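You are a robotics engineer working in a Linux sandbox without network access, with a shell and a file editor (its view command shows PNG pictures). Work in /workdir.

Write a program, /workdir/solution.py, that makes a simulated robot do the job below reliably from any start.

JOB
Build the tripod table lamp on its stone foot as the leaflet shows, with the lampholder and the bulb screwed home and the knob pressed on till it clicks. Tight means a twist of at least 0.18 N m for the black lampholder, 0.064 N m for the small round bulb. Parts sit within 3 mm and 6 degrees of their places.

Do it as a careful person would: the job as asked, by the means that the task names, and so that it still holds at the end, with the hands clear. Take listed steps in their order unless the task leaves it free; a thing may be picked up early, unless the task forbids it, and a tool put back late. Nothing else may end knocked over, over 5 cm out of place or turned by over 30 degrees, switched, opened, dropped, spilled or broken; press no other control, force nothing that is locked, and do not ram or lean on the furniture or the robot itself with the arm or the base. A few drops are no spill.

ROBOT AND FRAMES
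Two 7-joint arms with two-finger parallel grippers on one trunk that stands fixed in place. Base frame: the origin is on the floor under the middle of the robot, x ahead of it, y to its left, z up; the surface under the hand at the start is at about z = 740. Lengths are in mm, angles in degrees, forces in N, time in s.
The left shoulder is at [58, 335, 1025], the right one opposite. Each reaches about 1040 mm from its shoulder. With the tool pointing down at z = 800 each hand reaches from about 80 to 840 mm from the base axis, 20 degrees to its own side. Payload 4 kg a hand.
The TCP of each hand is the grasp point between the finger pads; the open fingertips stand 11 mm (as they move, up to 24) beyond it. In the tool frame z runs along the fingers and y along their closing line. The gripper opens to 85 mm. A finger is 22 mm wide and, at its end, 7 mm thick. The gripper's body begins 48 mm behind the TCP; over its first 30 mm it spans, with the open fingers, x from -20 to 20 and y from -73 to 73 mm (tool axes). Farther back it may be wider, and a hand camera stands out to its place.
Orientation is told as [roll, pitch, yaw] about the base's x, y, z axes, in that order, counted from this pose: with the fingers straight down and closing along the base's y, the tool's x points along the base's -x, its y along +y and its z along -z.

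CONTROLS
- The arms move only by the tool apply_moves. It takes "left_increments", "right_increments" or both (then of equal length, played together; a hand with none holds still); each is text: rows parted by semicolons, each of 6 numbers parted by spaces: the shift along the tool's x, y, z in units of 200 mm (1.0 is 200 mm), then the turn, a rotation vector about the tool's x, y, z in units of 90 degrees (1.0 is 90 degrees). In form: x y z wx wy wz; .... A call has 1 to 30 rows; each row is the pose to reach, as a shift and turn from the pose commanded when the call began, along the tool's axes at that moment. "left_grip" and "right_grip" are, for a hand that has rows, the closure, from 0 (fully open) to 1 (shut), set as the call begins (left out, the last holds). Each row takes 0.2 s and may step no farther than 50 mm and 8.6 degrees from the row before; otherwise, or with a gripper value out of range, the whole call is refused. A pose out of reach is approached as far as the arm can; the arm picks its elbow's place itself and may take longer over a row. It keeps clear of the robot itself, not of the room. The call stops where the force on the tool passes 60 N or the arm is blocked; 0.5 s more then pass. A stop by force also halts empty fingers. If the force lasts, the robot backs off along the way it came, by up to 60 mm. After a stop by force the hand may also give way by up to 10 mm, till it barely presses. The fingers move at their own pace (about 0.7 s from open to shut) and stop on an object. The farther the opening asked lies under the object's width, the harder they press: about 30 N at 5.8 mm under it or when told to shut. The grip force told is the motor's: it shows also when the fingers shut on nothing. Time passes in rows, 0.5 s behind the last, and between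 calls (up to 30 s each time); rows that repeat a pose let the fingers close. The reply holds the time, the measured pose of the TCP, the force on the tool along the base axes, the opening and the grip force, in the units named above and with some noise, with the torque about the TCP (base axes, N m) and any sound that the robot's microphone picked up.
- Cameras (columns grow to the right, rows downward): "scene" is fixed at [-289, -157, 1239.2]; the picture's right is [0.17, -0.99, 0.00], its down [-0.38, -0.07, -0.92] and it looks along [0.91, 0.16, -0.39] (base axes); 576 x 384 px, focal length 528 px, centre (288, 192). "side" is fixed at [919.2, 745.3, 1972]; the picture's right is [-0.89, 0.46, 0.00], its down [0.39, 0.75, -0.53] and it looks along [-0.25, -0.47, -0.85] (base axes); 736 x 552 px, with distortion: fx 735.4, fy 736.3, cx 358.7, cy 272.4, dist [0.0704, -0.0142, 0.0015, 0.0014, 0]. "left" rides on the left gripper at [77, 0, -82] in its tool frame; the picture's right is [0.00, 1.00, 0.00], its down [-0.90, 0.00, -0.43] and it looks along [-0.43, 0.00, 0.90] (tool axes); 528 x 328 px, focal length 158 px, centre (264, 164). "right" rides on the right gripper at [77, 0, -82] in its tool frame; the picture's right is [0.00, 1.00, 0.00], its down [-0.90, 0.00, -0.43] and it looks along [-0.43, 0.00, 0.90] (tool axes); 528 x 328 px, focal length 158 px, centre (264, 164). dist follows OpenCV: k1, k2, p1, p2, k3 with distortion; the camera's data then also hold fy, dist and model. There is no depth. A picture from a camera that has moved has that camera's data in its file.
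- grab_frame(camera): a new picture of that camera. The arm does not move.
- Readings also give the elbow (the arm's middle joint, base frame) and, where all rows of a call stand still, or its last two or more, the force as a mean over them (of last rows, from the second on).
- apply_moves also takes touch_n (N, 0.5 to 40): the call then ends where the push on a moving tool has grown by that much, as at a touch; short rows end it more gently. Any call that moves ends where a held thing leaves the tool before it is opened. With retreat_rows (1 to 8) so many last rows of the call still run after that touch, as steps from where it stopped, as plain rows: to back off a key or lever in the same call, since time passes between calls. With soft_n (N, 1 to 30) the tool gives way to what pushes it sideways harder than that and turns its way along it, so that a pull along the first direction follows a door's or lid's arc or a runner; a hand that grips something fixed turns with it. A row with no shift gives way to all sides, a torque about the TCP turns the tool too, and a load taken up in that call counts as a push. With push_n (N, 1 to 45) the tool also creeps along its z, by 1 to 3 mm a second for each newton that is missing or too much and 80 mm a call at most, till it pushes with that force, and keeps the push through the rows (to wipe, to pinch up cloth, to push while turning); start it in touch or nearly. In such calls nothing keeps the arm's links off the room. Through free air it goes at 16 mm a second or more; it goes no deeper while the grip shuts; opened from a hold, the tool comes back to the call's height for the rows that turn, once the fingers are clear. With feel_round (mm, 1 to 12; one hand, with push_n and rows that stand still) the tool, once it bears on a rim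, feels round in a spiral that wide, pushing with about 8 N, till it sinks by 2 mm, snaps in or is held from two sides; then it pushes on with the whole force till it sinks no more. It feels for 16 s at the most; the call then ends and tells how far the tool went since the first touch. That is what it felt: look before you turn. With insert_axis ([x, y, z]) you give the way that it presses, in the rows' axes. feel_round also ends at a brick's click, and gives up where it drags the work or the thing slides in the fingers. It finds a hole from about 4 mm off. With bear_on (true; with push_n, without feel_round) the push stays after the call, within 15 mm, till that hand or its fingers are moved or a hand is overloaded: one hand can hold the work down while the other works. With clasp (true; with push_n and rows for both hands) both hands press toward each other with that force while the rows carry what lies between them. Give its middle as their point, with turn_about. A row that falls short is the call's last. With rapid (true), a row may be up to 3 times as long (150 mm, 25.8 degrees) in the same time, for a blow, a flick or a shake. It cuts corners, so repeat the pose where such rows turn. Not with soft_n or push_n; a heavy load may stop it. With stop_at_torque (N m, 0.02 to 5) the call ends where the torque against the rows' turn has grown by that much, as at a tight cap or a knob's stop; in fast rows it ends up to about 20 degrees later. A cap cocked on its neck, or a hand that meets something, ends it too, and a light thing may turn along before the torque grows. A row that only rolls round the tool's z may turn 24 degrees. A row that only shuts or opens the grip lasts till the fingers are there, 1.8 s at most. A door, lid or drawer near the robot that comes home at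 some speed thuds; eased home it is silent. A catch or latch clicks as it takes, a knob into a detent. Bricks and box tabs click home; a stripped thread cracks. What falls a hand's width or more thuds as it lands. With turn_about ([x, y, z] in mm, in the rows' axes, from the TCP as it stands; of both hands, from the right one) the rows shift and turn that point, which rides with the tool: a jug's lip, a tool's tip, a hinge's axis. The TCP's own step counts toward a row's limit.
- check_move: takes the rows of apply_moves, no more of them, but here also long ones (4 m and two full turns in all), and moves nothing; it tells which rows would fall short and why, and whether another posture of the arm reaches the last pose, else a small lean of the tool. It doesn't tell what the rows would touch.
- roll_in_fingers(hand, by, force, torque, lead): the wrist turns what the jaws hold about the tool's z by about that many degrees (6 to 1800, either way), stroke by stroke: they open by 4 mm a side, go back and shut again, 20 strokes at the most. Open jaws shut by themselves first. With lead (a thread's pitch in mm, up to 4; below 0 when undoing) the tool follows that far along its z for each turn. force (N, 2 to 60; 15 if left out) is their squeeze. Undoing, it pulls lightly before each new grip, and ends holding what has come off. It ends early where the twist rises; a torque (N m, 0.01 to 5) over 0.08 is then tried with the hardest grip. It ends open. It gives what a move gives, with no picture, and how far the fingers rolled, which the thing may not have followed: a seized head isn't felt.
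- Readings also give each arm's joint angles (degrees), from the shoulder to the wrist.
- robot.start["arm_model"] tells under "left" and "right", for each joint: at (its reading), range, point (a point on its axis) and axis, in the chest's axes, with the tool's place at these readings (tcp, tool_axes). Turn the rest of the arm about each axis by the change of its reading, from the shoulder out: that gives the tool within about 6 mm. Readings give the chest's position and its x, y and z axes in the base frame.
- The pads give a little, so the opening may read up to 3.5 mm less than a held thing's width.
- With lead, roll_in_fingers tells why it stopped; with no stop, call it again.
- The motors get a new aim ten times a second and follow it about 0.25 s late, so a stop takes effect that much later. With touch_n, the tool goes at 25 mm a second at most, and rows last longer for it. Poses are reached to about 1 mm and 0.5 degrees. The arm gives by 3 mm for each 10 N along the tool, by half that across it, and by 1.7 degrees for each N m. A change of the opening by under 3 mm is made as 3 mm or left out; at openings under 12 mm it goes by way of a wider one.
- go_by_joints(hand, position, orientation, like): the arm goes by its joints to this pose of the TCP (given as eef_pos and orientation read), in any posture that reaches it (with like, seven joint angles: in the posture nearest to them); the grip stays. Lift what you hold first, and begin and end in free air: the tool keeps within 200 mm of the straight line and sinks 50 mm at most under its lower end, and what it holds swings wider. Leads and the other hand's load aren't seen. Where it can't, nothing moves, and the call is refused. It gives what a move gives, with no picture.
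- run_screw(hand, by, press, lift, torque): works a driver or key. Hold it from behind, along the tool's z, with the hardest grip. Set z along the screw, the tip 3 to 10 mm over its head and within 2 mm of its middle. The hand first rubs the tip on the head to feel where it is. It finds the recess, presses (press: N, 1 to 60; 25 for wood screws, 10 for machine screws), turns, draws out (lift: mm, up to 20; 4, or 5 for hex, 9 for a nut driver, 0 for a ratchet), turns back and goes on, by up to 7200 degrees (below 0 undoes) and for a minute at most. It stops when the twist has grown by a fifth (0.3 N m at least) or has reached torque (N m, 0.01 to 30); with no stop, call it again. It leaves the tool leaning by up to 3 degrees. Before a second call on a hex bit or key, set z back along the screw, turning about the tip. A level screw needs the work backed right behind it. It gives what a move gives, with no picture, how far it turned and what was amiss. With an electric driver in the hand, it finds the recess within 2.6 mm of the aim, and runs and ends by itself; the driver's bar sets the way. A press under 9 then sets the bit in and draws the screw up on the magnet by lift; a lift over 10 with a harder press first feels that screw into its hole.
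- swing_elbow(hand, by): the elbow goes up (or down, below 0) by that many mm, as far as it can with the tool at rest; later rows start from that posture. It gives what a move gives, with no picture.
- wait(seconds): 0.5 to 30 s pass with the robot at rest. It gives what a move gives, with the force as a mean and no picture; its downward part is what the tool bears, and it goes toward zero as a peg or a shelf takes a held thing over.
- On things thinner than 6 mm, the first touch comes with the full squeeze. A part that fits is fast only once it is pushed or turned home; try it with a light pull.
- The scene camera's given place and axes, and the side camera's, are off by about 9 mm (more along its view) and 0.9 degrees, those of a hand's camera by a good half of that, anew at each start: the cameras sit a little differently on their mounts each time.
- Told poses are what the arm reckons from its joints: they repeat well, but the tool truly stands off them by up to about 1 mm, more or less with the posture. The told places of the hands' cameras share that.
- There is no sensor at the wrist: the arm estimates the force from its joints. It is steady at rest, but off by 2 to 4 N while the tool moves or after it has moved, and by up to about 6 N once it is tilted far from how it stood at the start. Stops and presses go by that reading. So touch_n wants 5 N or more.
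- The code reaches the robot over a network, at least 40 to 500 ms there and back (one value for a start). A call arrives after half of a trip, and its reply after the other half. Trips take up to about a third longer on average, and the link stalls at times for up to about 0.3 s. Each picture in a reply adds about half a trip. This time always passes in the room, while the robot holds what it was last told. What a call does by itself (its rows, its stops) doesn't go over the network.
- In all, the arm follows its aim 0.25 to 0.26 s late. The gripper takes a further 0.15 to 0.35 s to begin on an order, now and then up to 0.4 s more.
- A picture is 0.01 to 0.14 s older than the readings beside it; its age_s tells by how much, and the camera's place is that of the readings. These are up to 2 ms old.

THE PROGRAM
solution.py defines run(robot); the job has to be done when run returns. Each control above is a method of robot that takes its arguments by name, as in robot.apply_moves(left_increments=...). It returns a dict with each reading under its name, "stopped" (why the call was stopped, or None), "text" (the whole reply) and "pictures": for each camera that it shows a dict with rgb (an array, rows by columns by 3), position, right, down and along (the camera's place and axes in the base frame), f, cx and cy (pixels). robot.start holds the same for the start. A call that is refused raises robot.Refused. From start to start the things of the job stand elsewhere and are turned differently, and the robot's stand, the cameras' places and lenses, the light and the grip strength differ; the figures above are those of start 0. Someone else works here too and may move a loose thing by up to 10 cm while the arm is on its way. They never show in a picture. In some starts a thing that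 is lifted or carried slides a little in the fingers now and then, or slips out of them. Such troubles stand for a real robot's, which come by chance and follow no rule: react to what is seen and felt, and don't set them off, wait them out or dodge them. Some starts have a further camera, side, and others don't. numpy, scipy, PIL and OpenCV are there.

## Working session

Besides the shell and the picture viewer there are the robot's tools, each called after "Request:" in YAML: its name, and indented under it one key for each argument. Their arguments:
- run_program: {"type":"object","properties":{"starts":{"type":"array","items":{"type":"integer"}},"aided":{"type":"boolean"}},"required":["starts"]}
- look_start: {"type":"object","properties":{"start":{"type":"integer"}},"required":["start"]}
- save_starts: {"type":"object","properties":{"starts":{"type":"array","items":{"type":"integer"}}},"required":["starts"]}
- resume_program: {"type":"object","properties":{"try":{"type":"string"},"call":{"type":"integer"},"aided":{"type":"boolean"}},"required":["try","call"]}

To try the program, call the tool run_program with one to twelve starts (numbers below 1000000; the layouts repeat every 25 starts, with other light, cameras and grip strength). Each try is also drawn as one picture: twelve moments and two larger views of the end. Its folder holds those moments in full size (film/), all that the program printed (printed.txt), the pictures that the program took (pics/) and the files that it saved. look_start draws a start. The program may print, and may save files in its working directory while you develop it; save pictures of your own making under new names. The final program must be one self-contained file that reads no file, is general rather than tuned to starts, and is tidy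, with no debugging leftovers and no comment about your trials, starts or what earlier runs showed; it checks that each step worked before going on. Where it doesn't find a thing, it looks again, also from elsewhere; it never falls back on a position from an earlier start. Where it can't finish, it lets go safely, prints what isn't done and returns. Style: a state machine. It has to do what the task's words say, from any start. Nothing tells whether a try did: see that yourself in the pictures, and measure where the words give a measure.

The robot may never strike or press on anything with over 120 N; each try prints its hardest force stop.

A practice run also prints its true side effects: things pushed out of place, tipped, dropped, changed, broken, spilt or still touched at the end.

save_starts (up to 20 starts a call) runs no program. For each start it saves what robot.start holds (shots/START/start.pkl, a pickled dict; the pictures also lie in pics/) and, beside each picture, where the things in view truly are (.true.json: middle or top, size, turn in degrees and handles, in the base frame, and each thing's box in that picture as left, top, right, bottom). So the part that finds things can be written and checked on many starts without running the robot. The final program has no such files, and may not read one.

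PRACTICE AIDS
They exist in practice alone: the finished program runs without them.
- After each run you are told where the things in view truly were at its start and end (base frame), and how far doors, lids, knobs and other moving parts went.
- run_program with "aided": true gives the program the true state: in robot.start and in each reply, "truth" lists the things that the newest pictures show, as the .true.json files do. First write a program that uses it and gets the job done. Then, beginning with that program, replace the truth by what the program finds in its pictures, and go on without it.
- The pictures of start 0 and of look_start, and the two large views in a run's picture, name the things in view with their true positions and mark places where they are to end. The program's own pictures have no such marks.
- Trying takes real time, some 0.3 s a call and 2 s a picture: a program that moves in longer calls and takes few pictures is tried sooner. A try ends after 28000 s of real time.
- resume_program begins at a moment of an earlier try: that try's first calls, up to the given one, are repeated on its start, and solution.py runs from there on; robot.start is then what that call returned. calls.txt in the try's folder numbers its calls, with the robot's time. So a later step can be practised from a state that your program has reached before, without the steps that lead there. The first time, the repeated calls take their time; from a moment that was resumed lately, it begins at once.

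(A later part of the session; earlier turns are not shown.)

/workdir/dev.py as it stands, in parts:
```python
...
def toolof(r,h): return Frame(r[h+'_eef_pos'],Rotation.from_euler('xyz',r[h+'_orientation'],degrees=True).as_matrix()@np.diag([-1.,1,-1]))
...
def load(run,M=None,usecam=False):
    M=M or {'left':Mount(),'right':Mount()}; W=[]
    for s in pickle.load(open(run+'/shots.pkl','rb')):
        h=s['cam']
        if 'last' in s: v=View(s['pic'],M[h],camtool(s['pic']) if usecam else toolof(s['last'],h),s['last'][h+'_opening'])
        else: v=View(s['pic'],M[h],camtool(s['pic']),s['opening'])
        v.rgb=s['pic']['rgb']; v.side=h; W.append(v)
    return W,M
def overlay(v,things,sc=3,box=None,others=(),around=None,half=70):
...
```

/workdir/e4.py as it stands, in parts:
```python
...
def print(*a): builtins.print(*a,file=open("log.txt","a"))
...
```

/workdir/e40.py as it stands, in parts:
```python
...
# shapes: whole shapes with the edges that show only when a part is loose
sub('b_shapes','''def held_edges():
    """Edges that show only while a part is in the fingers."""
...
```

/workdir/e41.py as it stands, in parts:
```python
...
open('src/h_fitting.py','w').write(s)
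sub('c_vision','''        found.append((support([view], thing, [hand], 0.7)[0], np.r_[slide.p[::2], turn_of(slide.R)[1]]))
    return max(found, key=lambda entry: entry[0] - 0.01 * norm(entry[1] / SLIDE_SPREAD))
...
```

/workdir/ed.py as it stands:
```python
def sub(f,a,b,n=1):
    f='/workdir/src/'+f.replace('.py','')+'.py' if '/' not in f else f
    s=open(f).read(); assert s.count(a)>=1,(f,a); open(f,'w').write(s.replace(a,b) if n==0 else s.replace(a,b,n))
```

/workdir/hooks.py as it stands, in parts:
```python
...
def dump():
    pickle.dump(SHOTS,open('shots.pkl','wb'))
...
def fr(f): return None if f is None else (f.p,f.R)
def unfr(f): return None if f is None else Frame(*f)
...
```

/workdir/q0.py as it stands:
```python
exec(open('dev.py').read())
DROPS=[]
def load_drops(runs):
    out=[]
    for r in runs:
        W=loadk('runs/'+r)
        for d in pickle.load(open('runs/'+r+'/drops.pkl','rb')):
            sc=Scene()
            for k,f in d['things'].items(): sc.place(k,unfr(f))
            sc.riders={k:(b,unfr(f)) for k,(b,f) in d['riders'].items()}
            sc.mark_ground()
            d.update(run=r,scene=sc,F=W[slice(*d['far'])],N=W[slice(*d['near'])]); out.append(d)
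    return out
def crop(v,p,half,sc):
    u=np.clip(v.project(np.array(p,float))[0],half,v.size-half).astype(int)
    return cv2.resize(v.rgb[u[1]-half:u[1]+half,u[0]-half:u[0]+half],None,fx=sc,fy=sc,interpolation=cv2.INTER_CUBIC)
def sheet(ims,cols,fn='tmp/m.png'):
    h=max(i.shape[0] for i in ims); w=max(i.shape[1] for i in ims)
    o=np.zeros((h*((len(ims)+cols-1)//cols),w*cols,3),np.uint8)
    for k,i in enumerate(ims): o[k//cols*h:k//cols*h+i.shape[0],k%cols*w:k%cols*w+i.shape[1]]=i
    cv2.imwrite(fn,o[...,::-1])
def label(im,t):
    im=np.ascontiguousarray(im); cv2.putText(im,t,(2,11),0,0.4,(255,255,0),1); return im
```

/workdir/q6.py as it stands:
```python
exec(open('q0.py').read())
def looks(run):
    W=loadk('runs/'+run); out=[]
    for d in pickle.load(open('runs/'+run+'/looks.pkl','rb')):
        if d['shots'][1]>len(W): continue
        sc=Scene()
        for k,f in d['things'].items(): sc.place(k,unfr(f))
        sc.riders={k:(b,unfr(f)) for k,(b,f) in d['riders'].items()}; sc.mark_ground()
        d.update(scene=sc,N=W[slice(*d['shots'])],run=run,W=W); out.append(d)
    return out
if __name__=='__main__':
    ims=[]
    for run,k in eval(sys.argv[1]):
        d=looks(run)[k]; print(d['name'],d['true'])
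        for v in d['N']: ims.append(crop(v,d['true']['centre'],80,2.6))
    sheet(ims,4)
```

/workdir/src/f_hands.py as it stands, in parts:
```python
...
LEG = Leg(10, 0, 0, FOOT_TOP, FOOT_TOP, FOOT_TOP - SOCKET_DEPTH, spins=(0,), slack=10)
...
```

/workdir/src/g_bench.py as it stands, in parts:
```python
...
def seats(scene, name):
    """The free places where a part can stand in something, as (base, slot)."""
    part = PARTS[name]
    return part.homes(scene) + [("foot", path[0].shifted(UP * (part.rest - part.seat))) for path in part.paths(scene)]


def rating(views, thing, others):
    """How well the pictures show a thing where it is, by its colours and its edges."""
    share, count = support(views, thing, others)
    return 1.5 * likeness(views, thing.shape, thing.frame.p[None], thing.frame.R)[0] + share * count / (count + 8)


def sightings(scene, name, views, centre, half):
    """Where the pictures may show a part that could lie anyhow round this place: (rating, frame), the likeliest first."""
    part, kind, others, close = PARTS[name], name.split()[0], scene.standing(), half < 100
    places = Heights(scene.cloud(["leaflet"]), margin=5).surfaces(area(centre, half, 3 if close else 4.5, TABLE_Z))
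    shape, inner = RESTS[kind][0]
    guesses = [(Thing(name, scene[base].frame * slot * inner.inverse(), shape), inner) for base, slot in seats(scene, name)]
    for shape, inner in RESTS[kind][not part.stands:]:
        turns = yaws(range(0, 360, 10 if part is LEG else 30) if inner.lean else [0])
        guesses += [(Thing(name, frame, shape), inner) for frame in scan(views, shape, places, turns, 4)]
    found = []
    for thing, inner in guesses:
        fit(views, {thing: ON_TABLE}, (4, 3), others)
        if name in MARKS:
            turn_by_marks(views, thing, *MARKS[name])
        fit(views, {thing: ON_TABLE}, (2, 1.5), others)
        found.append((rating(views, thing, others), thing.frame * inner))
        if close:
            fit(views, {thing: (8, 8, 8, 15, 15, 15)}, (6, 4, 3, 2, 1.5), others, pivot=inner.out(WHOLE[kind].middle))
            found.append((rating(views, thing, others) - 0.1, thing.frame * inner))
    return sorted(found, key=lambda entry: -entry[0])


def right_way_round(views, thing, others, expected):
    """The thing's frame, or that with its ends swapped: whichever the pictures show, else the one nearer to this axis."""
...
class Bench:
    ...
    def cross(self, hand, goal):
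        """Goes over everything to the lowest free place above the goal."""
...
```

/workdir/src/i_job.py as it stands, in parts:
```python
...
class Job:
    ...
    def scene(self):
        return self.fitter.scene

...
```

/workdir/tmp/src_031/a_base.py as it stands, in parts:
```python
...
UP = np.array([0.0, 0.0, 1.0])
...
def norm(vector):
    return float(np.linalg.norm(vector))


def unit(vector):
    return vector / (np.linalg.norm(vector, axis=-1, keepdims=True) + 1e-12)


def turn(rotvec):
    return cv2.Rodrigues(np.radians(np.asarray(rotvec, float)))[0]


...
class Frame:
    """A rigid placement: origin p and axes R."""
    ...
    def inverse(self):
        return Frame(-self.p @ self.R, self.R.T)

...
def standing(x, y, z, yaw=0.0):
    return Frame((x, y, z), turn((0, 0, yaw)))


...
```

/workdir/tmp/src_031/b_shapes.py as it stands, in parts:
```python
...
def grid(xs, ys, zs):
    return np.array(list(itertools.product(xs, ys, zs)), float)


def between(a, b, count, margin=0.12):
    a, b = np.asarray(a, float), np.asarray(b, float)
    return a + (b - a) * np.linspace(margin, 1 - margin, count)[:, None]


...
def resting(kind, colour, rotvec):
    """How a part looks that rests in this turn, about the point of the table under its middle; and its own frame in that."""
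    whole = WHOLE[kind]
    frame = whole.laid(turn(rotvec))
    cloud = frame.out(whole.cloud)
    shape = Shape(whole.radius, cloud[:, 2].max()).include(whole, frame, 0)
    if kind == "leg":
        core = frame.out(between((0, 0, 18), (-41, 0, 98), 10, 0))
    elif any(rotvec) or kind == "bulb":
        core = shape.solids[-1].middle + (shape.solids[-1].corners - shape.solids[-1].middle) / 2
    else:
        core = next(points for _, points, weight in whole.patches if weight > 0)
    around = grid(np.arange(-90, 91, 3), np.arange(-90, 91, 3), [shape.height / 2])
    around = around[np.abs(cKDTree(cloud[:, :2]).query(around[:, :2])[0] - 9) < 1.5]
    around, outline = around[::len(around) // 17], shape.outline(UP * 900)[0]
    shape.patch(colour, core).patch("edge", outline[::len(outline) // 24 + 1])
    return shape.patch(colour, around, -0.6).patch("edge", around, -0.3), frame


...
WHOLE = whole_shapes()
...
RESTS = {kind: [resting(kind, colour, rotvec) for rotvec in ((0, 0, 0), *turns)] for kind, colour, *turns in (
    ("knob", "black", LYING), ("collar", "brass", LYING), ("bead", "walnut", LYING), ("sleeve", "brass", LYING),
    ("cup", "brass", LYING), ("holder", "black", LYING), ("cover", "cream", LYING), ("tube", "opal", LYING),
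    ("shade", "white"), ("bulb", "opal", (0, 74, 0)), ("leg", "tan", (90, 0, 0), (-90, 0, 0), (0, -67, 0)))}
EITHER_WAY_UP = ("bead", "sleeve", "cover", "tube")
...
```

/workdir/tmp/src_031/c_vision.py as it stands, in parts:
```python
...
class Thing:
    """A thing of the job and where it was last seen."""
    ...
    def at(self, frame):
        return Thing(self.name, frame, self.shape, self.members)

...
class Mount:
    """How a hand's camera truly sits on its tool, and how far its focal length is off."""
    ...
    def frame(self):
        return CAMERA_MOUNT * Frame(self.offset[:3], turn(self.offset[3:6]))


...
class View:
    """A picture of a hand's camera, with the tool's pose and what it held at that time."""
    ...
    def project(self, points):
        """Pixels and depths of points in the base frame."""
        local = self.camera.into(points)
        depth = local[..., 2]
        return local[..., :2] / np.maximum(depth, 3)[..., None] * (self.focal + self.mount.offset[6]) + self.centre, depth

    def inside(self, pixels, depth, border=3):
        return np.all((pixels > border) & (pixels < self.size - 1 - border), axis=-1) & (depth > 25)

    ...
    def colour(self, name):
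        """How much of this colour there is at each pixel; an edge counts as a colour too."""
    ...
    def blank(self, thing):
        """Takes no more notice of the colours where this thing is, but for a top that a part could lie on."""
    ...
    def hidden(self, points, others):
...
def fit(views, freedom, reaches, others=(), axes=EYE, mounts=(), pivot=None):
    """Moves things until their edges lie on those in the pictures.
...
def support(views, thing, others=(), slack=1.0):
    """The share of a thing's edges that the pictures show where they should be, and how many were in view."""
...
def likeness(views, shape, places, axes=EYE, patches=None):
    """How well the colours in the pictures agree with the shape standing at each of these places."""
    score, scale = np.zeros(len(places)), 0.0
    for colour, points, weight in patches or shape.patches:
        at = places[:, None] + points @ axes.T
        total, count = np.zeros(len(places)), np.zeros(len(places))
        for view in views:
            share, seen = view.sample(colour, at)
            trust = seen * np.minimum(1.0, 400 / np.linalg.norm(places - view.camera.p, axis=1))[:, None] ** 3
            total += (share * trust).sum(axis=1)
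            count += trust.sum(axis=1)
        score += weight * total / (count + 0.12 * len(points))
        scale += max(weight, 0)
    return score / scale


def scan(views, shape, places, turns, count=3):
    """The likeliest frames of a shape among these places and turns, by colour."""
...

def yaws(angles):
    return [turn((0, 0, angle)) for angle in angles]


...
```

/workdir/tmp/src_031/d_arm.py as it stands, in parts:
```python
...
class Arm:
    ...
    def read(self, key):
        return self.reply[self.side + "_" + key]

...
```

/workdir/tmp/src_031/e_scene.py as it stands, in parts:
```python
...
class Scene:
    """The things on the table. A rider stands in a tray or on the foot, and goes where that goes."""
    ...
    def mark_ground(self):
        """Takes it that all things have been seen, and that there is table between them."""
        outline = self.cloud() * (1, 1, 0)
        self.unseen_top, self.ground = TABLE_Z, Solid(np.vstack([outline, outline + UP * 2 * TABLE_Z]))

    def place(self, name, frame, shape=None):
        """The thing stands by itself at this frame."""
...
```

View /workdir/tmp/m.png

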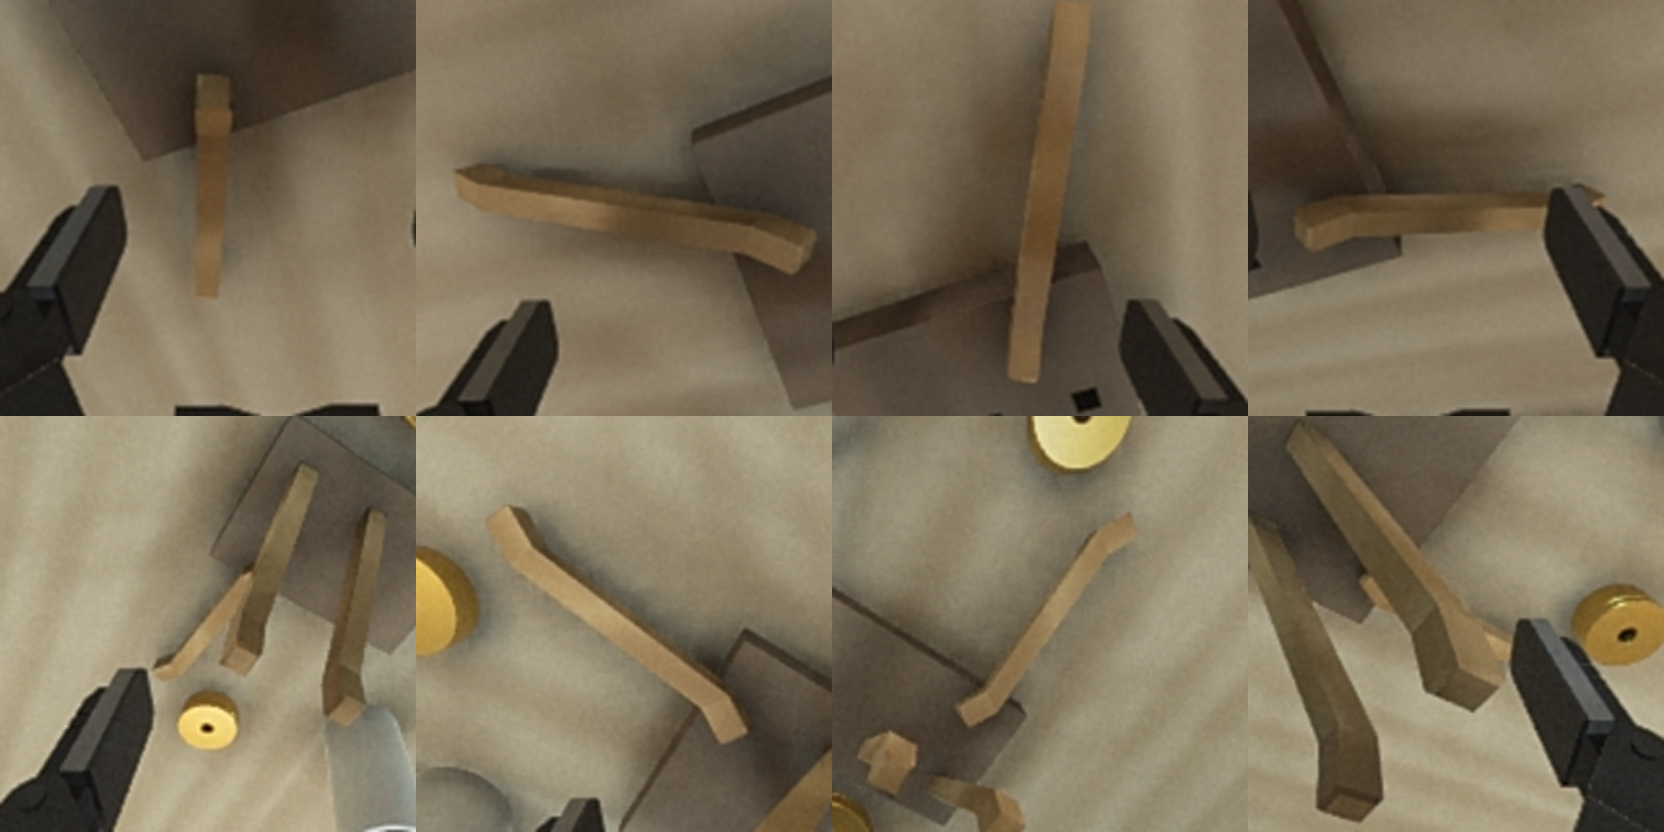

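```bash
cd /workdir; python3 - <<'EOF'
from ed import sub
sub('c_vision','''    """How well the colours in the pictures agree with the shape standing at each of these places."""''','''    """How well the colours in the pictures agree with the shape standing at each of these places, with these axes or each its own."""''')
sub('c_vision','at = places[:, None] + points @ axes.T','at = places[:, None] + points @ np.swapaxes(axes, -1, -2)')
sub('c_vision','''def yaws(angles):''','''def tumble(views, thing, middle):
    """Shifts a thing, and tips it about its middle, to where the colours agree best: by ever narrower random tries."""
    random, mean, spread = np.random.default_rng(0), np.array([0, 0, 5.0, 0, 0, 0]), np.diag([7.0, 7, 7, 14, 14, 8]) ** 2
    for _ in range(9):
        tries = np.vstack([mean, random.multivariate_normal(mean, spread, 500)])
        axes = Rotation.from_rotvec(tries[:, 3:], degrees=True).as_matrix() @ thing.frame.R
        places = thing.frame.out(middle) + tries[:, :3] - axes @ middle
        order = np.argsort(-likeness(views, thing.shape, places, axes))
        mean, spread = tries[order[:40]].mean(axis=0), 0.8 * np.cov(tries[order[:40]].T) + 0.3 * spread
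    thing.frame = Frame(places[order[0]], axes[order[0]])


def yaws(angles):''')
sub('b_shapes','''        core = frame.out(between((0, 0, 18), (-41, 0, 98), 10, 0))''','''        core = frame.out(np.vstack([between((0, 0, 18), (-41, 0, 98), 8, 0), grid([0], [0], (3, 10)), grid([-41], [0], (105, 111))]))''')
sub('g_bench','''        if close:
            fit(views, {thing: (8, 8, 8, 15, 15, 15)}, (6, 4, 3, 2, 1.5), others, pivot=inner.out(WHOLE[kind].middle))
            found.append((rating(views, thing, others) - 0.1, thing.frame * inner))''','''        for tumbled in (False, True) * close:
            loose, middle = thing.at(thing.frame), inner.out(WHOLE[kind].middle)
            if tumbled:
                tumble(views, loose, middle)
            fit(views, {loose: (8, 8, 8, 15, 15, 15)}, (6, 4, 3, 2, 1.5), others, pivot=middle)
            found.append((rating(views, loose, others) - 0.1, loose.frame * inner))''')
EOF
cat > q7.py <<'EOF'
exec(open('q6.py').read().split("if __name__")[0])
from multiprocessing import Pool
def cases(spec):
    out=[]
    for r in spec:
        if os.path.exists('runs/'+r+'/drops.pkl'):
            D=load_drops([r])
            for d in D:
                if d['N']: d['guess']=d['p']+np.array([6,-5,0]); out.append(d)
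        elif os.path.exists('runs/'+r+'/looks.pkl'):
            seen=[]
            for d in looks(r):
                if not d['true']: continue
                d['p']=np.array(d['true']['centre']); d['guess']=unfr(d['frame']).out(WHOLE[d['name'].split()[0]].middle)
                if norm((d['guess']-d['p'])[:2])<30 and sum(norm(d['p']-q)<2 for q in seen)<2 and not ('leg' in d['name'] and d['true']['tilt']<5 and unfr(d['frame']).lean>30): out.append(d); seen.append(d['p'])
    return out
def one(i):
    d=C[i]; t0=time.time(); kind=d['name'].split()[0]; sh=WHOLE[kind]; sc=d['scene']
    F=sightings(sc,d['name'],d['N'],d['guess'],45); q,f=F[0]; t=Thing(d['name'],f,sh)
    s,n=support(d['N'],t,sc.standing()); e=f.out(sh.middle)-d['p']
    ims=[overlay(v,[t],3,others=sc.standing(),around=d['p'],half=80 if kind in('leg','shade','tube') else 40) for v in d['N'][1:3]]
    ims=[label(cv2.resize(im,(240,240),interpolation=cv2.INTER_AREA),'%d %.2f'%(i,q)) for im in ims]
    return '%2d %s %-7s tilt %3d | q %.2f sup %.2f/%d lean %.0f err %s %.0fs %s'%(i,d['run'][-3:],d['name'],d['true']['tilt'],q,s,n,f.lean,np.round(e,1),time.time()-t0,'' if norm(e)<3 else '<<<'),ims
if __name__=='__main__':
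    C=cases(sys.argv[1].split(',')); sel=eval(sys.argv[2]) if len(sys.argv)>2 else range(len(C))
    with Pool(2) as P: R=P.map(one,list(sel),1)
    for l,_ in R: print(l)
    sheet(sum([r[1] for r in R],[]),8)
EOF
OMP_NUM_THREADS=1 timeout 570 python3 q7.py 032_start150,032_start151
```

```text
 0 150 knob    tilt   0 | q 1.77 sup 0.73/100 lean 0 err [-0.4  0.7 -0.9] 3s 
 1 150 leg 1   tilt   0 | q 1.57 sup 0.66/200 lean 0 err [0.3 0.9 0. ] 8s 
 2 150 leg 3   tilt 126 | q 1.08 sup 0.53/192 lean 73 err [-11.2  -4.8   2.7] 10s <<<
 3 150 leg 3   tilt 126 | q 1.32 sup 0.58/187 lean 80 err [1.9 0.9 1.4] 9s 
 4 151 leg 1   tilt 101 | q 1.69 sup 0.83/145 lean 75 err [-0.1  0.7 -0.1] 8s 
 5 151 leg 1   tilt 101 | q 1.74 sup 0.82/167 lean 76 err [-0.1  0.3  0.2] 7s 
```

```bash
cd /workdir; python3 - <<'EOF'
from ed import sub
sub('g_bench','''        turns = yaws(range(0, 360, 10 if part is LEG else 30) if inner.lean else [0])
        guesses += [(Thing(name, frame, shape), inner) for frame in scan(views, shape, places, turns, 4)]''','''        for turns in np.arange(0, 360, 10 if part is LEG else 30).reshape(2, -1) if inner.lean else [[0]]:
            guesses += [(Thing(name, frame, shape), inner) for frame in scan(views, shape, places, yaws(turns), 4 - close - (len(turns) > 1))]''')
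EOF
OMP_NUM_THREADS=1 timeout 570 python3 q7.py 032_start150,032_start151,029_start135,029_start141,029_start145,029_start138
```

```text
bash:  8906 Killed                     OMP_NUM_THREADS=1 timeout 570 python3 q7.py 032_start150,032_start151,029_start135,029_start141,029_start145,029_start138
```

View /workdir/tmp/m.png

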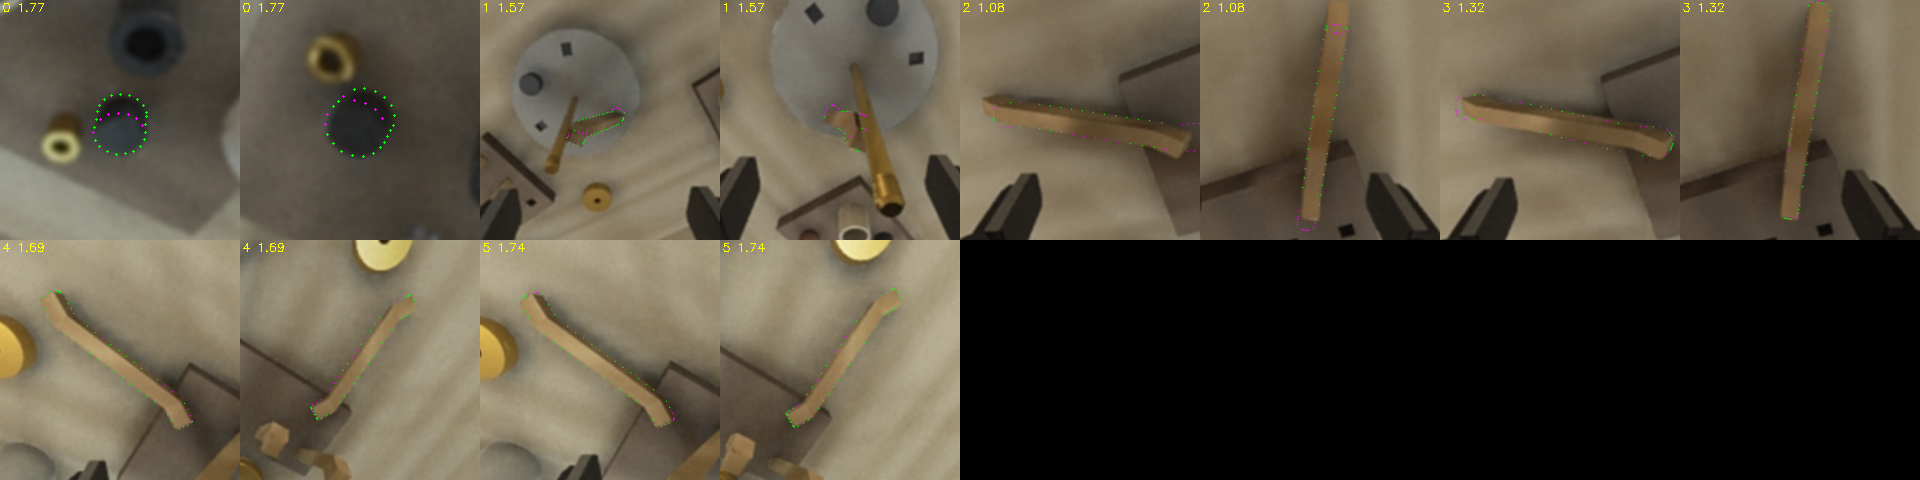

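```bash
cd /workdir; free -m | head -2; mkdir -p tmp/cases; cat > q7.py <<'EOF'
exec(open('q0.py').read())
from multiprocessing import Pool
cv2.setNumThreads(1)
def mkview(s):
    h=s['cam']; m=Mount(); m.offset=s['mount']; m.known=s['known']
    v=View(s['pic'],m,toolof(s['last'],h),s['last'][h+'_opening']); v.rgb=s['pic']['rgb']; v.side=h; v.tag=s['tag']; return v
def mkscene(d):
    sc=Scene()
    for k,f in d['things'].items(): sc.place(k,unfr(f))
    sc.riders={k:(b,unfr(f)) for k,(b,f) in d['riders'].items()}; sc.mark_ground(); return sc
def cases(spec):
    out=[]
    for r in spec:
        fn='tmp/cases/'+r+'.pkl'
        if not os.path.exists(fn):
            S=pickle.load(open('runs/'+r+'/shots.pkl','rb')); o=[]
            if os.path.exists('runs/'+r+'/drops.pkl'):
                for d in pickle.load(open('runs/'+r+'/drops.pkl','rb')):
                    if d['near'][1]>d['near'][0]: d.update(guess=d['p']+np.array([6,-5,0]),S=S[slice(*d['near'])],run=r); o.append(d)
            elif os.path.exists('runs/'+r+'/looks.pkl'):
                seen=[]
                for d in pickle.load(open('runs/'+r+'/looks.pkl','rb')):
                    if not d['true'] or d['shots'][1]>len(S): continue
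                    d.update(p=np.array(d['true']['centre']),guess=unfr(d['frame']).out(WHOLE[d['name'].split()[0]].middle),S=S[slice(*d['shots'])],run=r)
                    if norm((d['guess']-d['p'])[:2])<30 and sum(norm(d['p']-q)<2 for q in seen)<2 and not ('leg' in d['name'] and d['true']['tilt']<5 and unfr(d['frame']).lean>30): o.append(d); seen.append(d['p'])
            pickle.dump(o,open(fn,'wb'))
        out+=pickle.load(open(fn,'rb'))
    return out
def one(i):
    d=C[i]; t0=time.time(); kind=d['name'].split()[0]; sh=WHOLE[kind]; sc=mkscene(d); N=[mkview(s) for s in d['S']]
    F=sightings(sc,d['name'],N,d['guess'],45); q,f=F[0]
    import io,contextlib
    with contextlib.redirect_stdout(io.StringIO()) as o: f=right_way_round(N,Thing(d['name'],f,sh),sc.standing(),UP)
    t=Thing(d['name'],f,sh); s,n=support(N,t,sc.standing()); e=f.out(sh.middle)-d['p']
    pickle.dump(fr(f),open('tmp/cases/fit_%s_%d.pkl'%(d['run'],d['S'][0]['last']['t']),'wb'))
    ims=[overlay(v,[t],4,others=sc.standing(),around=d['p'],half=(80 if kind in('leg','shade','tube') else 40)*len(N)//4) for v in N[1:3]]
    ims=[label(cv2.resize(im,(240,240),interpolation=cv2.INTER_AREA),'%d %.2f'%(i,q)) for im in ims]
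    tl=d['true']['tilt']; bad=norm(e)>3 or abs(tl-f.lean)>8 and not(kind in EITHER_WAY_UP and abs(180-tl-f.lean)<8)
    return '%2d %s %-7s tilt %3d | q %.2f sup %.2f/%d lean %.0f err %s %s %.0fs %s'%(i,d['run'][-3:],d['name'],tl,q,s,n,f.lean,np.round(e,1),o.getvalue().strip(),time.time()-t0,'<<<' if bad else ''),ims
SPEC='032_start150,032_start151,029_start135,029_start141,029_start145,029_start138'
if __name__=='__main__':
    C=cases((SPEC if sys.argv[1]=='all' else sys.argv[1]).split(',')); sel=eval(sys.argv[2]) if len(sys.argv)>2 else range(len(C))
    with Pool(2) as P: R=P.map(one,list(sel),1)
    for l,_ in R: print(l)
    sheet(sum([r[1] for r in R],[]),8)
EOF
OMP_NUM_THREADS=1 timeout 570 python3 q7.py all
```

```text
               total        used        free      shared  buff/cache   available
Mem:            3984         269        3800          13          77        3715
 0 150 knob    tilt   0 | q 1.77 sup 0.76/103 lean 180 err [-0.4  0.7 -0.9] ends [16.46 17.37] 3s <<<
 1 150 leg 1   tilt   0 | q 1.57 sup 0.66/200 lean 0 err [0.3 0.9 0. ] ends [26.2  19.61] 8s 
 2 150 leg 3   tilt 126 | q 1.28 sup 0.63/203 lean 82 err [ 1.5  0.7 -0.1] ends [8.15 6.46] 9s <<<
 3 150 leg 3   tilt 126 | q 1.32 sup 0.58/187 lean 80 err [1.9 0.9 1.4] ends [ -1.66 -12.07] 9s <<<
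 4 151 leg 1   tilt 101 | q 1.74 sup 0.73/157 lean 74 err [0.4 1.4 0. ] ends [27.29 29.25] 8s <<<
 5 151 leg 1   tilt 101 | q 1.74 sup 0.82/167 lean 76 err [-0.2  0.3  0.3] ends [39.7  39.57] 8s <<<
 6 135 knob    tilt   0 | q 2.07 sup 1.00/34 lean 0 err [-0.2 -0.7 -0.9] ends [20. 14.] 2s 
 7 135 collar  tilt   0 | q 2.30 sup 0.99/144 lean 0 err [-0.1 -1.  -0.1] ends [74. 50.] 2s 
 8 135 bead    tilt  90 | q 2.25 sup 1.00/60 lean 90 err [ 0.8 -0.1  0.8]  2s 
 9 135 sleeve  tilt   0 | q 2.30 sup 1.00/92 lean 0 err [ 0.5 -0.  -0.1]  2s 
10 135 cup     tilt  26 | q 2.02 sup 0.73/188 lean 0 err [  0.2  -2.7 -13. ] ends [21.05 10.39] 2s <<<
11 135 holder  tilt  90 | q 2.12 sup 0.88/102 lean 90 err [-0.4 -0.7 -0.5] ends [34. 36.] 2s 
12 135 cover   tilt  90 | q 1.89 sup 0.93/95 lean 90 err [ 0.1 -0.1  0.2]  2s 
13 135 bulb    tilt  73 | q 1.81 sup 0.74/72 lean 74 err [-0.7 -2.1 -0.3] ends [ 16.21 -18.24] 2s 
14 141 knob    tilt   0 | q 2.03 sup 0.92/51 lean 180 err [ 0.7  0.5 -1.1] ends [8.5 8.5] 2s <<<
15 141 leg 1   tilt  90 | q 2.14 sup 0.97/160 lean 90 err [-0.2  0.2  0. ] ends [68.81 65.74] 6s 
16 141 collar  tilt  90 | q 2.14 sup 0.93/98 lean 90 err [-0.5  0.2 -1.2] ends [37.58 34.03] 2s 
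17 141 bead    tilt  90 | q 2.22 sup 0.95/79 lean 90 err [0.9 0.1 0.8]  2s 
18 141 sleeve  tilt   0 | q 2.12 sup 0.82/89 lean 0 err [ 0.   0.  -0.1]  2s 
19 141 holder  tilt   0 | q 2.13 sup 0.97/60 lean 0 err [ 0.4 -0.6  0. ] ends [30.74 24.74] 2s 
20 141 cover   tilt   0 | q 1.96 sup 0.77/261 lean 0 err [-0.2  0.2  0. ]  2s 
21 141 bulb    tilt  79 | q 1.99 sup 0.87/111 lean 50 err [-2.5 -2.2 -6.6] ends [ 40.1  -37.83] 2s <<<
22 141 tube    tilt  90 | q 2.20 sup 0.99/204 lean 90 err [ 0.3 -0.7 -0.5]  2s 
23 141 leg 2   tilt  83 | q 2.11 sup 0.97/151 lean 90 err [-0.7  1.2 -6. ] ends [70.72 62.49] 6s <<<
24 141 shade   tilt  16 | q 2.12 sup 0.97/629 lean 16 err [-1.  -0.5 -0.1] ends [271.35 -66.26] 1s 
25 145 knob    tilt   0 | q 1.93 sup 0.88/51 lean 180 err [-0.5 -0.6 -0.9] ends [16.08 18.09] 2s <<<
26 145 leg 1   tilt 127 | q 2.17 sup 0.93/153 lean 67 err [ -3.1   1.5 -14.1] ends [56.68 53.83] 6s <<<
27 145 collar  tilt   0 | q 1.99 sup 1.00/132 lean 0 err [-0.7 -0.2 -0.1] ends [69. 45.] 2s 
28 145 bead    tilt  90 | q 2.25 sup 1.00/60 lean 90 err [-1.  -0.1  0.8]  2s 
29 145 sleeve  tilt  90 | q 2.17 sup 0.91/70 lean 90 err [-0.8  0.8  0.1]  2s 
30 145 cup     tilt   0 | q 2.17 sup 0.86/183 lean 0 err [-0.4 -0.7  0. ] ends [72.5 51.5] 2s 
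31 145 holder  tilt  90 | q 2.17 sup 0.97/96 lean 90 err [-0.3 -0.6 -0.5] ends [44.   42.45] 2s 
32 145 cover   tilt  90 | q 1.93 sup 0.93/109 lean 90 err [-0.2  0.1 -0.8]  2s 
33 145 bulb    tilt  73 | q 2.08 sup 0.94/99 lean 69 err [-0.3 -0.8 -1.8] ends [ 40.93 -33.71] 2s 
34 145 leg 3   tilt 113 | q 2.09 sup 0.92/111 lean 90 err [-3.5  7.8 -4. ] ends [41.46 36.48] 6s <<<
35 145 tube    tilt  90 | q 2.25 sup 1.00/201 lean 90 err [ 0.2 -0.7  0.5]  2s 
36 145 leg 2   tilt 105 | q 2.03 sup 0.95/134 lean 93 err [-2.1 -0.6 -8.5] ends [52.9  52.59] 6s <<<
37 145 shade   tilt  15 | q 1.99 sup 0.90/640 lean 13 err [ 0.  -1.6 -0.8] ends [287.54 -71.25] 1s 
38 138 knob    tilt   0 | q 2.07 sup 0.91/51 lean 0 err [-0.1 -0.  -0.9] ends [21.83 19.5 ] 2s 
39 138 leg 1   tilt  67 | q 1.95 sup 0.94/107 lean 67 err [-0.2  0.2 -0.1] ends [44.09 39.5 ] 5s 
```

```bash
cd /workdir; cat > q8.py <<'EOF'
exec(open('q7.py').read().split("if __name__")[0])
d=cases(['032_start150'])[2]; sc=mkscene(d); N=[mkview(s) for s in d['S']]; sh=WHOLE['leg']; others=sc.standing()
ims=[]
for yaw in (31,-149):
  for lean in (-54,54,126,-126):
    R=turn((0,0,yaw))@turn((0,lean,0)); t=Thing('leg 3',Frame(d['p']-R@sh.middle,R),sh)
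    fit(N,{t:(8,8,8,15,15,15)},(4,3,2,1.5),others,pivot=sh.middle); s=support(N,t,others)
    print(yaw,lean,s,t.frame.lean,t.frame.out(sh.middle)-d['p'])
    if s[0]>0.6:
        rs,inner=RESTS['leg'][3]; tt=Thing('leg 3',t.frame*inner.inverse(),rs)
        print('  rating',rating(N,tt,others),[likeness(N,rs,tt.frame.p[None],tt.frame.R,[(c,p,1)])[0] for c,p,w in rs.patches])
        if not ims: ims=[overlay(v,[t],3,others=others,around=d['p'],half=80) for v in N]
for v in N:
    u=np.clip(v.project(d['p'])[0],80,v.size-80).astype(int); m=v.colour('tan')[u[1]-80:u[1]+80,u[0]-80:u[0]+80]
    ims.append(cv2.resize((np.dstack([m]*3)*255).astype(np.uint8),None,fx=3,fy=3))
sheet(ims,4)
EOF
python3 q8.py
```

```text
31 -54 (0.34302003429486205, 208) 57.876516337829656 [-1.11 -0.66  0.23]
31 54 (0.09563236903477382, 143) 54.6251926587237 [1.65 2.47 2.63]
31 126 (0.8404470828271683, 186) 126.3677735768657 [1.45 0.98 1.16]
  rating 1.554600780253309 [np.float64(0.8026700187925829), np.float64(0.3691367477993309), np.float64(0.27314378042874865), np.float64(0.031684731830584796)]
31 -126 (0.1054536302210921, 118) 128.4676307994709 [2.17 2.62 2.91]
-149 -54 (0.4048520187839843, 196) 65.91667804119666 [0.83 1.26 2.82]
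-149 54 (0.1488493772653433, 195) 54.96480313800691 [ 1.72 -0.48  0.36]
-149 126 (0.2828030434521762, 176) 122.37266352609299 [-1.98 -1.95  0.08]
-149 -126 (0.15075068287656898, 199) 124.10275833447007 [ 0.58 -0.41 -0.59]
```

View /workdir/tmp/m.png

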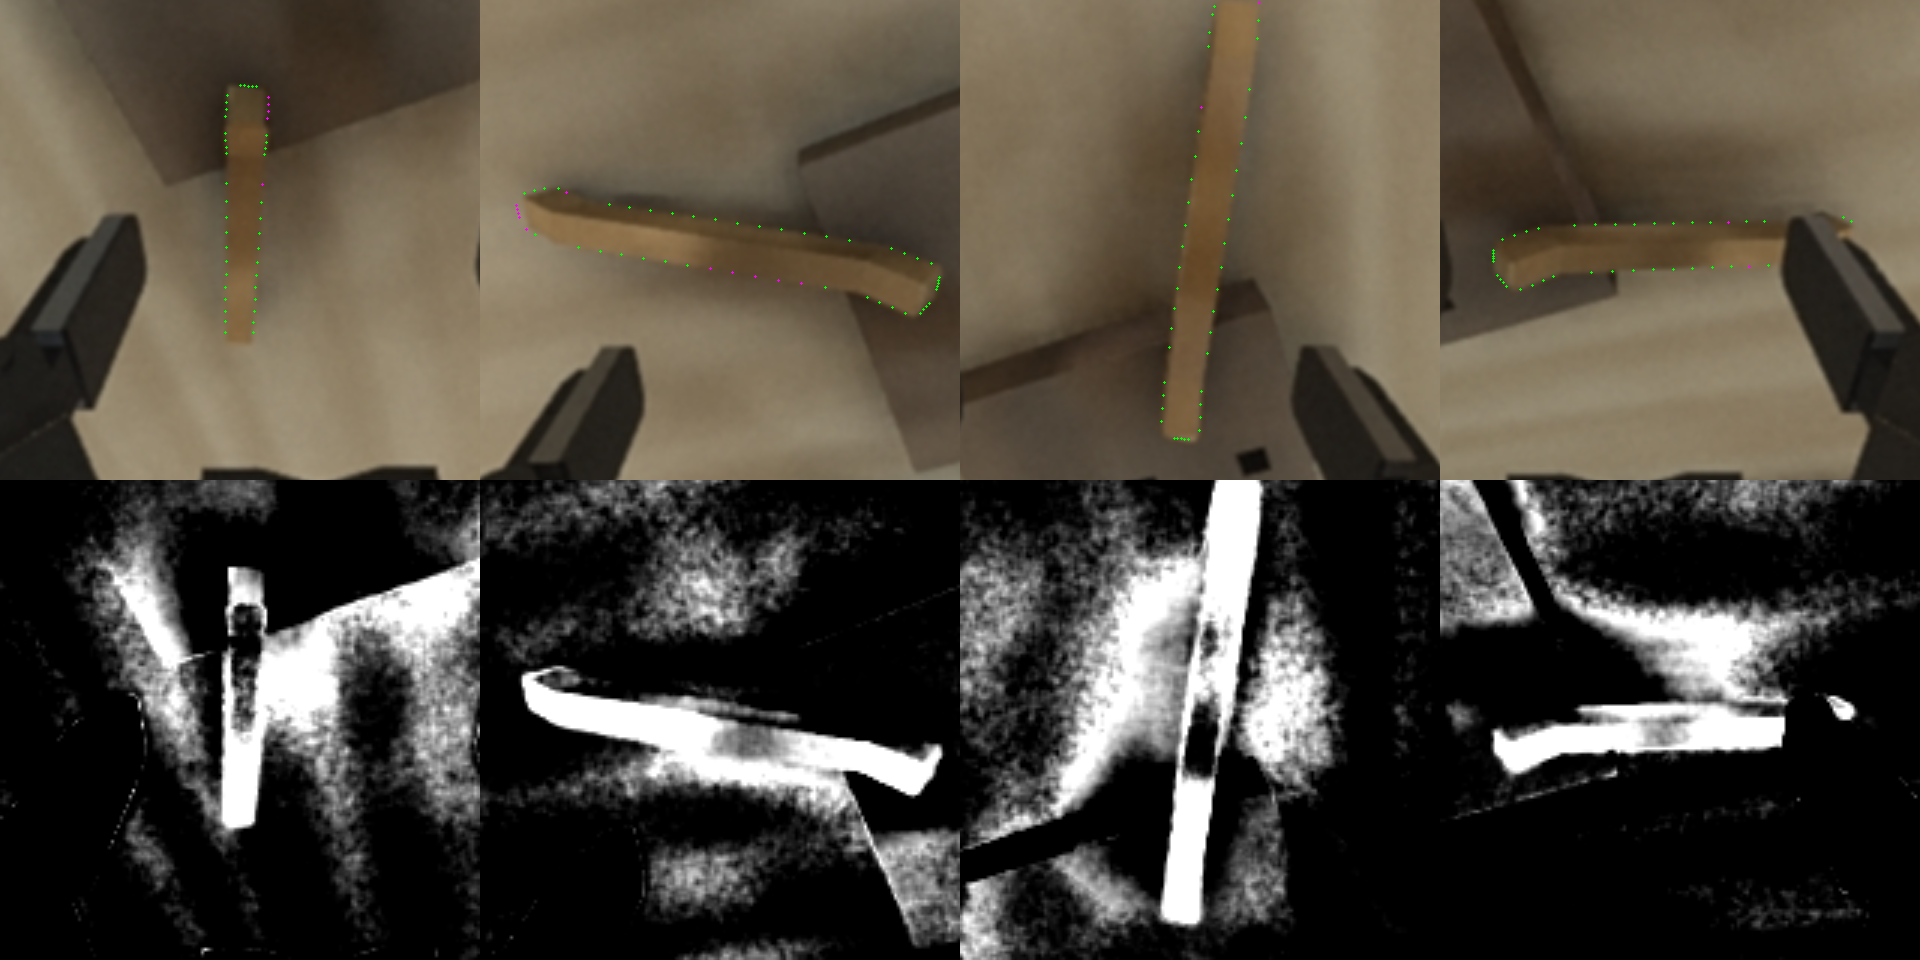

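```bash
cd /workdir; cat > q9.py <<'EOF'
exec(open('q7.py').read().split("if __name__")[0])
C=cases(SPEC.split(','))
for i,d in enumerate(C):
    if 'leg' not in d['name'] or i in(3,5): continue
    N=[mkview(s) for s in d['S']]; sh=WHOLE['leg']
    f=unfr(pickle.load(open('tmp/cases/fit_%s_%d.pkl'%(d['run'],d['S'][0]['last']['t']),'rb')))
    if i==2: R=turn((0,0,31))@turn((0,126,0)); f=Frame(d['p']+1-R@sh.middle,R)
    core=f.out(between((0,0,18),(-41,0,98),20,0)); side=unit(np.cross(core[-1]-core[0],UP))
    def tones(P):
        o=[]
        for v in N:
            u,z=v.project(P); ok=v.inside(u,z)&~v.hidden(P,[]); u=np.round(u[ok]).astype(int); o.append(v.tones[u[:,1],u[:,0]])
        return np.percentile(np.vstack(o),(10,50,90),axis=0).T
    print(i,'leg',*tones(core),' | around',*tones(np.vstack([core+side*18,core-side*18])))
EOF
python3 q9.py
```

```text
1 leg [-0.6  -0.46 -0.3 ] [0.09 0.12 0.16] [0.22 0.26 0.31]  | around [-0.44 -0.24 -0.06] [-0.07 -0.05  0.12] [-0.17 -0.13  0.27]
2 leg [-0.64 -0.43 -0.12] [0.12 0.15 0.21] [0.22 0.31 0.42]  | around [-0.83 -0.33 -0.04] [0.   0.04 0.1 ] [-0.01  0.06  0.14]
4 leg [-0.32 -0.15  0.01] [0.09 0.12 0.14] [0.2  0.25 0.28]  | around [-0.65 -0.17 -0.09] [0.   0.02 0.12] [0.   0.03 0.26]
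15 leg [-0.29 -0.06  0.04] [0.06 0.08 0.12] [0.09 0.12 0.2 ]  | around [-0.46 -0.15  0.07] [-0.02 -0.    0.03] [-0.05 -0.02  0.21]
23 leg [-0.2  -0.1   0.02] [0.06 0.09 0.11] [0.12 0.15 0.2 ]  | around [-0.54 -0.28  0.14] [-0.02  0.01  0.06] [-0.06  0.02  0.21]
26 leg [-0.21 -0.13 -0.03] [0.09 0.11 0.14] [0.18 0.21 0.28]  | around [-0.48 -0.26 -0.09] [-0.07 -0.01  0.01] [-0.16 -0.02  0.01]
34 leg [-0.19 -0.05  0.05] [0.07 0.1  0.12] [0.14 0.19 0.25]  | around [-0.59 -0.36 -0.14] [-0.05 -0.01  0.05] [-0.12 -0.05  0.07]
36 leg [-0.22 -0.11 -0.05] [0.08 0.1  0.14] [0.16 0.19 0.26]  | around [-0.64 -0.38  0.19] [-0.05 -0.01  0.05] [-0.15 -0.04  0.05]
39 leg [-0.25 -0.1   0.03] [0.07 0.1  0.12] [0.14 0.17 0.22]  | around [-0.44 -0.06  0.04] [-0.02 -0.    0.01] [-0.05 -0.02  0.01]
```

```bash
cd /workdir; python3 - <<'EOF'
from ed import sub
sub('c_vision','"tan": ((-0.6, 0.4), (0.035, 0.2), (0.02, 0.42))','"tan": ((-0.9, 0.4), (0.045, 0.3), (0.06, 0.6))')
sub('g_bench','''    shape, inner = RESTS[kind][0]
    guesses = [(Thing(name, scene[base].frame * slot * inner.inverse(), shape), inner) for base, slot in seats(scene, name)]''',
'''    guesses = [(Thing(name, scene[base].frame * slot), Frame()) for base, slot in seats(scene, name)]''')
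EOF
OMP_NUM_THREADS=1 timeout 570 python3 q7.py 032_start150,032_start151; sed -n 1,30p q3.py >/dev/null; cat > q10.py <<'EOF'
exec(open('q7.py').read().split("if __name__")[0])
for r in ['029_start141','029_start145','029_start138']:
    S=pickle.load(open('runs/'+r+'/shots.pkl','rb')); D=pickle.load(open('runs/'+r+'/drops.pkl','rb'))
    for d in D:
        if 'leg' not in d['name'] or d['p'] is None: continue
        sc=mkscene(d); F=[mkview(s) for s in S[slice(*d['far'])]]
        for v in F:
            for o in sc.standing(): v.blank(o)
        t0=time.time(); R=sightings(sc,d['name'],F,d['at'],250); mid=WHOLE['leg'].middle
        print(r,d['name'],'%.0fs'%(time.time()-t0),' | '.join('%.2f L%d d%d'%(q,f.lean,norm(f.out(mid)-d['p'])) for q,f in R[:8]))
EOF
python3 q10.py
```

```text
 0 150 knob    tilt   0 | q 1.77 sup 0.76/103 lean 180 err [-0.4  0.7 -0.9] ends [16.46 17.37] 3s <<<
 1 150 leg 1   tilt   0 | q 2.19 sup 0.65/198 lean 0 err [0.3 0.9 0. ] ends [26.16 20.65] 8s 
 2 150 leg 3   tilt 126 | q 1.52 sup 0.65/204 lean 83 err [ 1.3  0.5 -1. ] ends [11.62  3.17] 8s <<<
 3 150 leg 3   tilt 126 | q 1.65 sup 0.83/185 lean 127 err [1.4 0.8 0.7] ends [51.94 52.94] 8s 
 4 151 leg 1   tilt 101 | q 1.77 sup 0.73/150 lean 103 err [-0.   0.2 -0.3] ends [33.01 33.49] 8s 
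 5 151 leg 1   tilt 101 | q 1.76 sup 0.83/160 lean 103 err [-0.1  0.2  0.3] ends [43.68 43.89] 8s 
029_start141 leg 1 7s 1.67 L67 d288 | 1.65 L67 d320 | 1.62 L67 d320 | 1.41 L90 d332 | 1.40 L67 d355 | 1.40 L90 d322 | 1.28 L90 d336 | 1.22 L90 d305
029_start141 leg 2 6s 1.90 L90 d8 | 1.88 L90 d8 | 1.86 L90 d7 | 1.81 L90 d8 | 1.77 L67 d6 | 1.76 L67 d6 | 1.76 L67 d4 | 1.73 L67 d5
029_start145 leg 1 7s 2.10 L67 d14 | 2.07 L67 d14 | 2.05 L90 d18 | 2.02 L67 d19 | 1.94 L90 d27 | 1.94 L90 d19 | 1.92 L90 d28 | 1.90 L90 d19
029_start145 leg 3 6s 1.86 L90 d13 | 1.84 L90 d13 | 1.82 L90 d12 | 1.82 L90 d12 | 1.80 L67 d3 | 1.74 L67 d7 | 1.67 L67 d12 | 1.55 L90 d136
029_start145 leg 2 6s 2.19 L90 d14 | 2.15 L90 d14 | 2.14 L90 d14 | 2.01 L90 d15 | 1.92 L67 d10 | 1.91 L90 d51 | 1.90 L67 d53 | 1.89 L90 d51
029_start138 leg 1 6s 1.92 L67 d2 | 1.92 L67 d2 | 1.85 L67 d0 | 1.67 L67 d18 | 1.63 L90 d4 | 1.61 L90 d4 | 1.61 L90 d19 | 1.60 L90 d13
```

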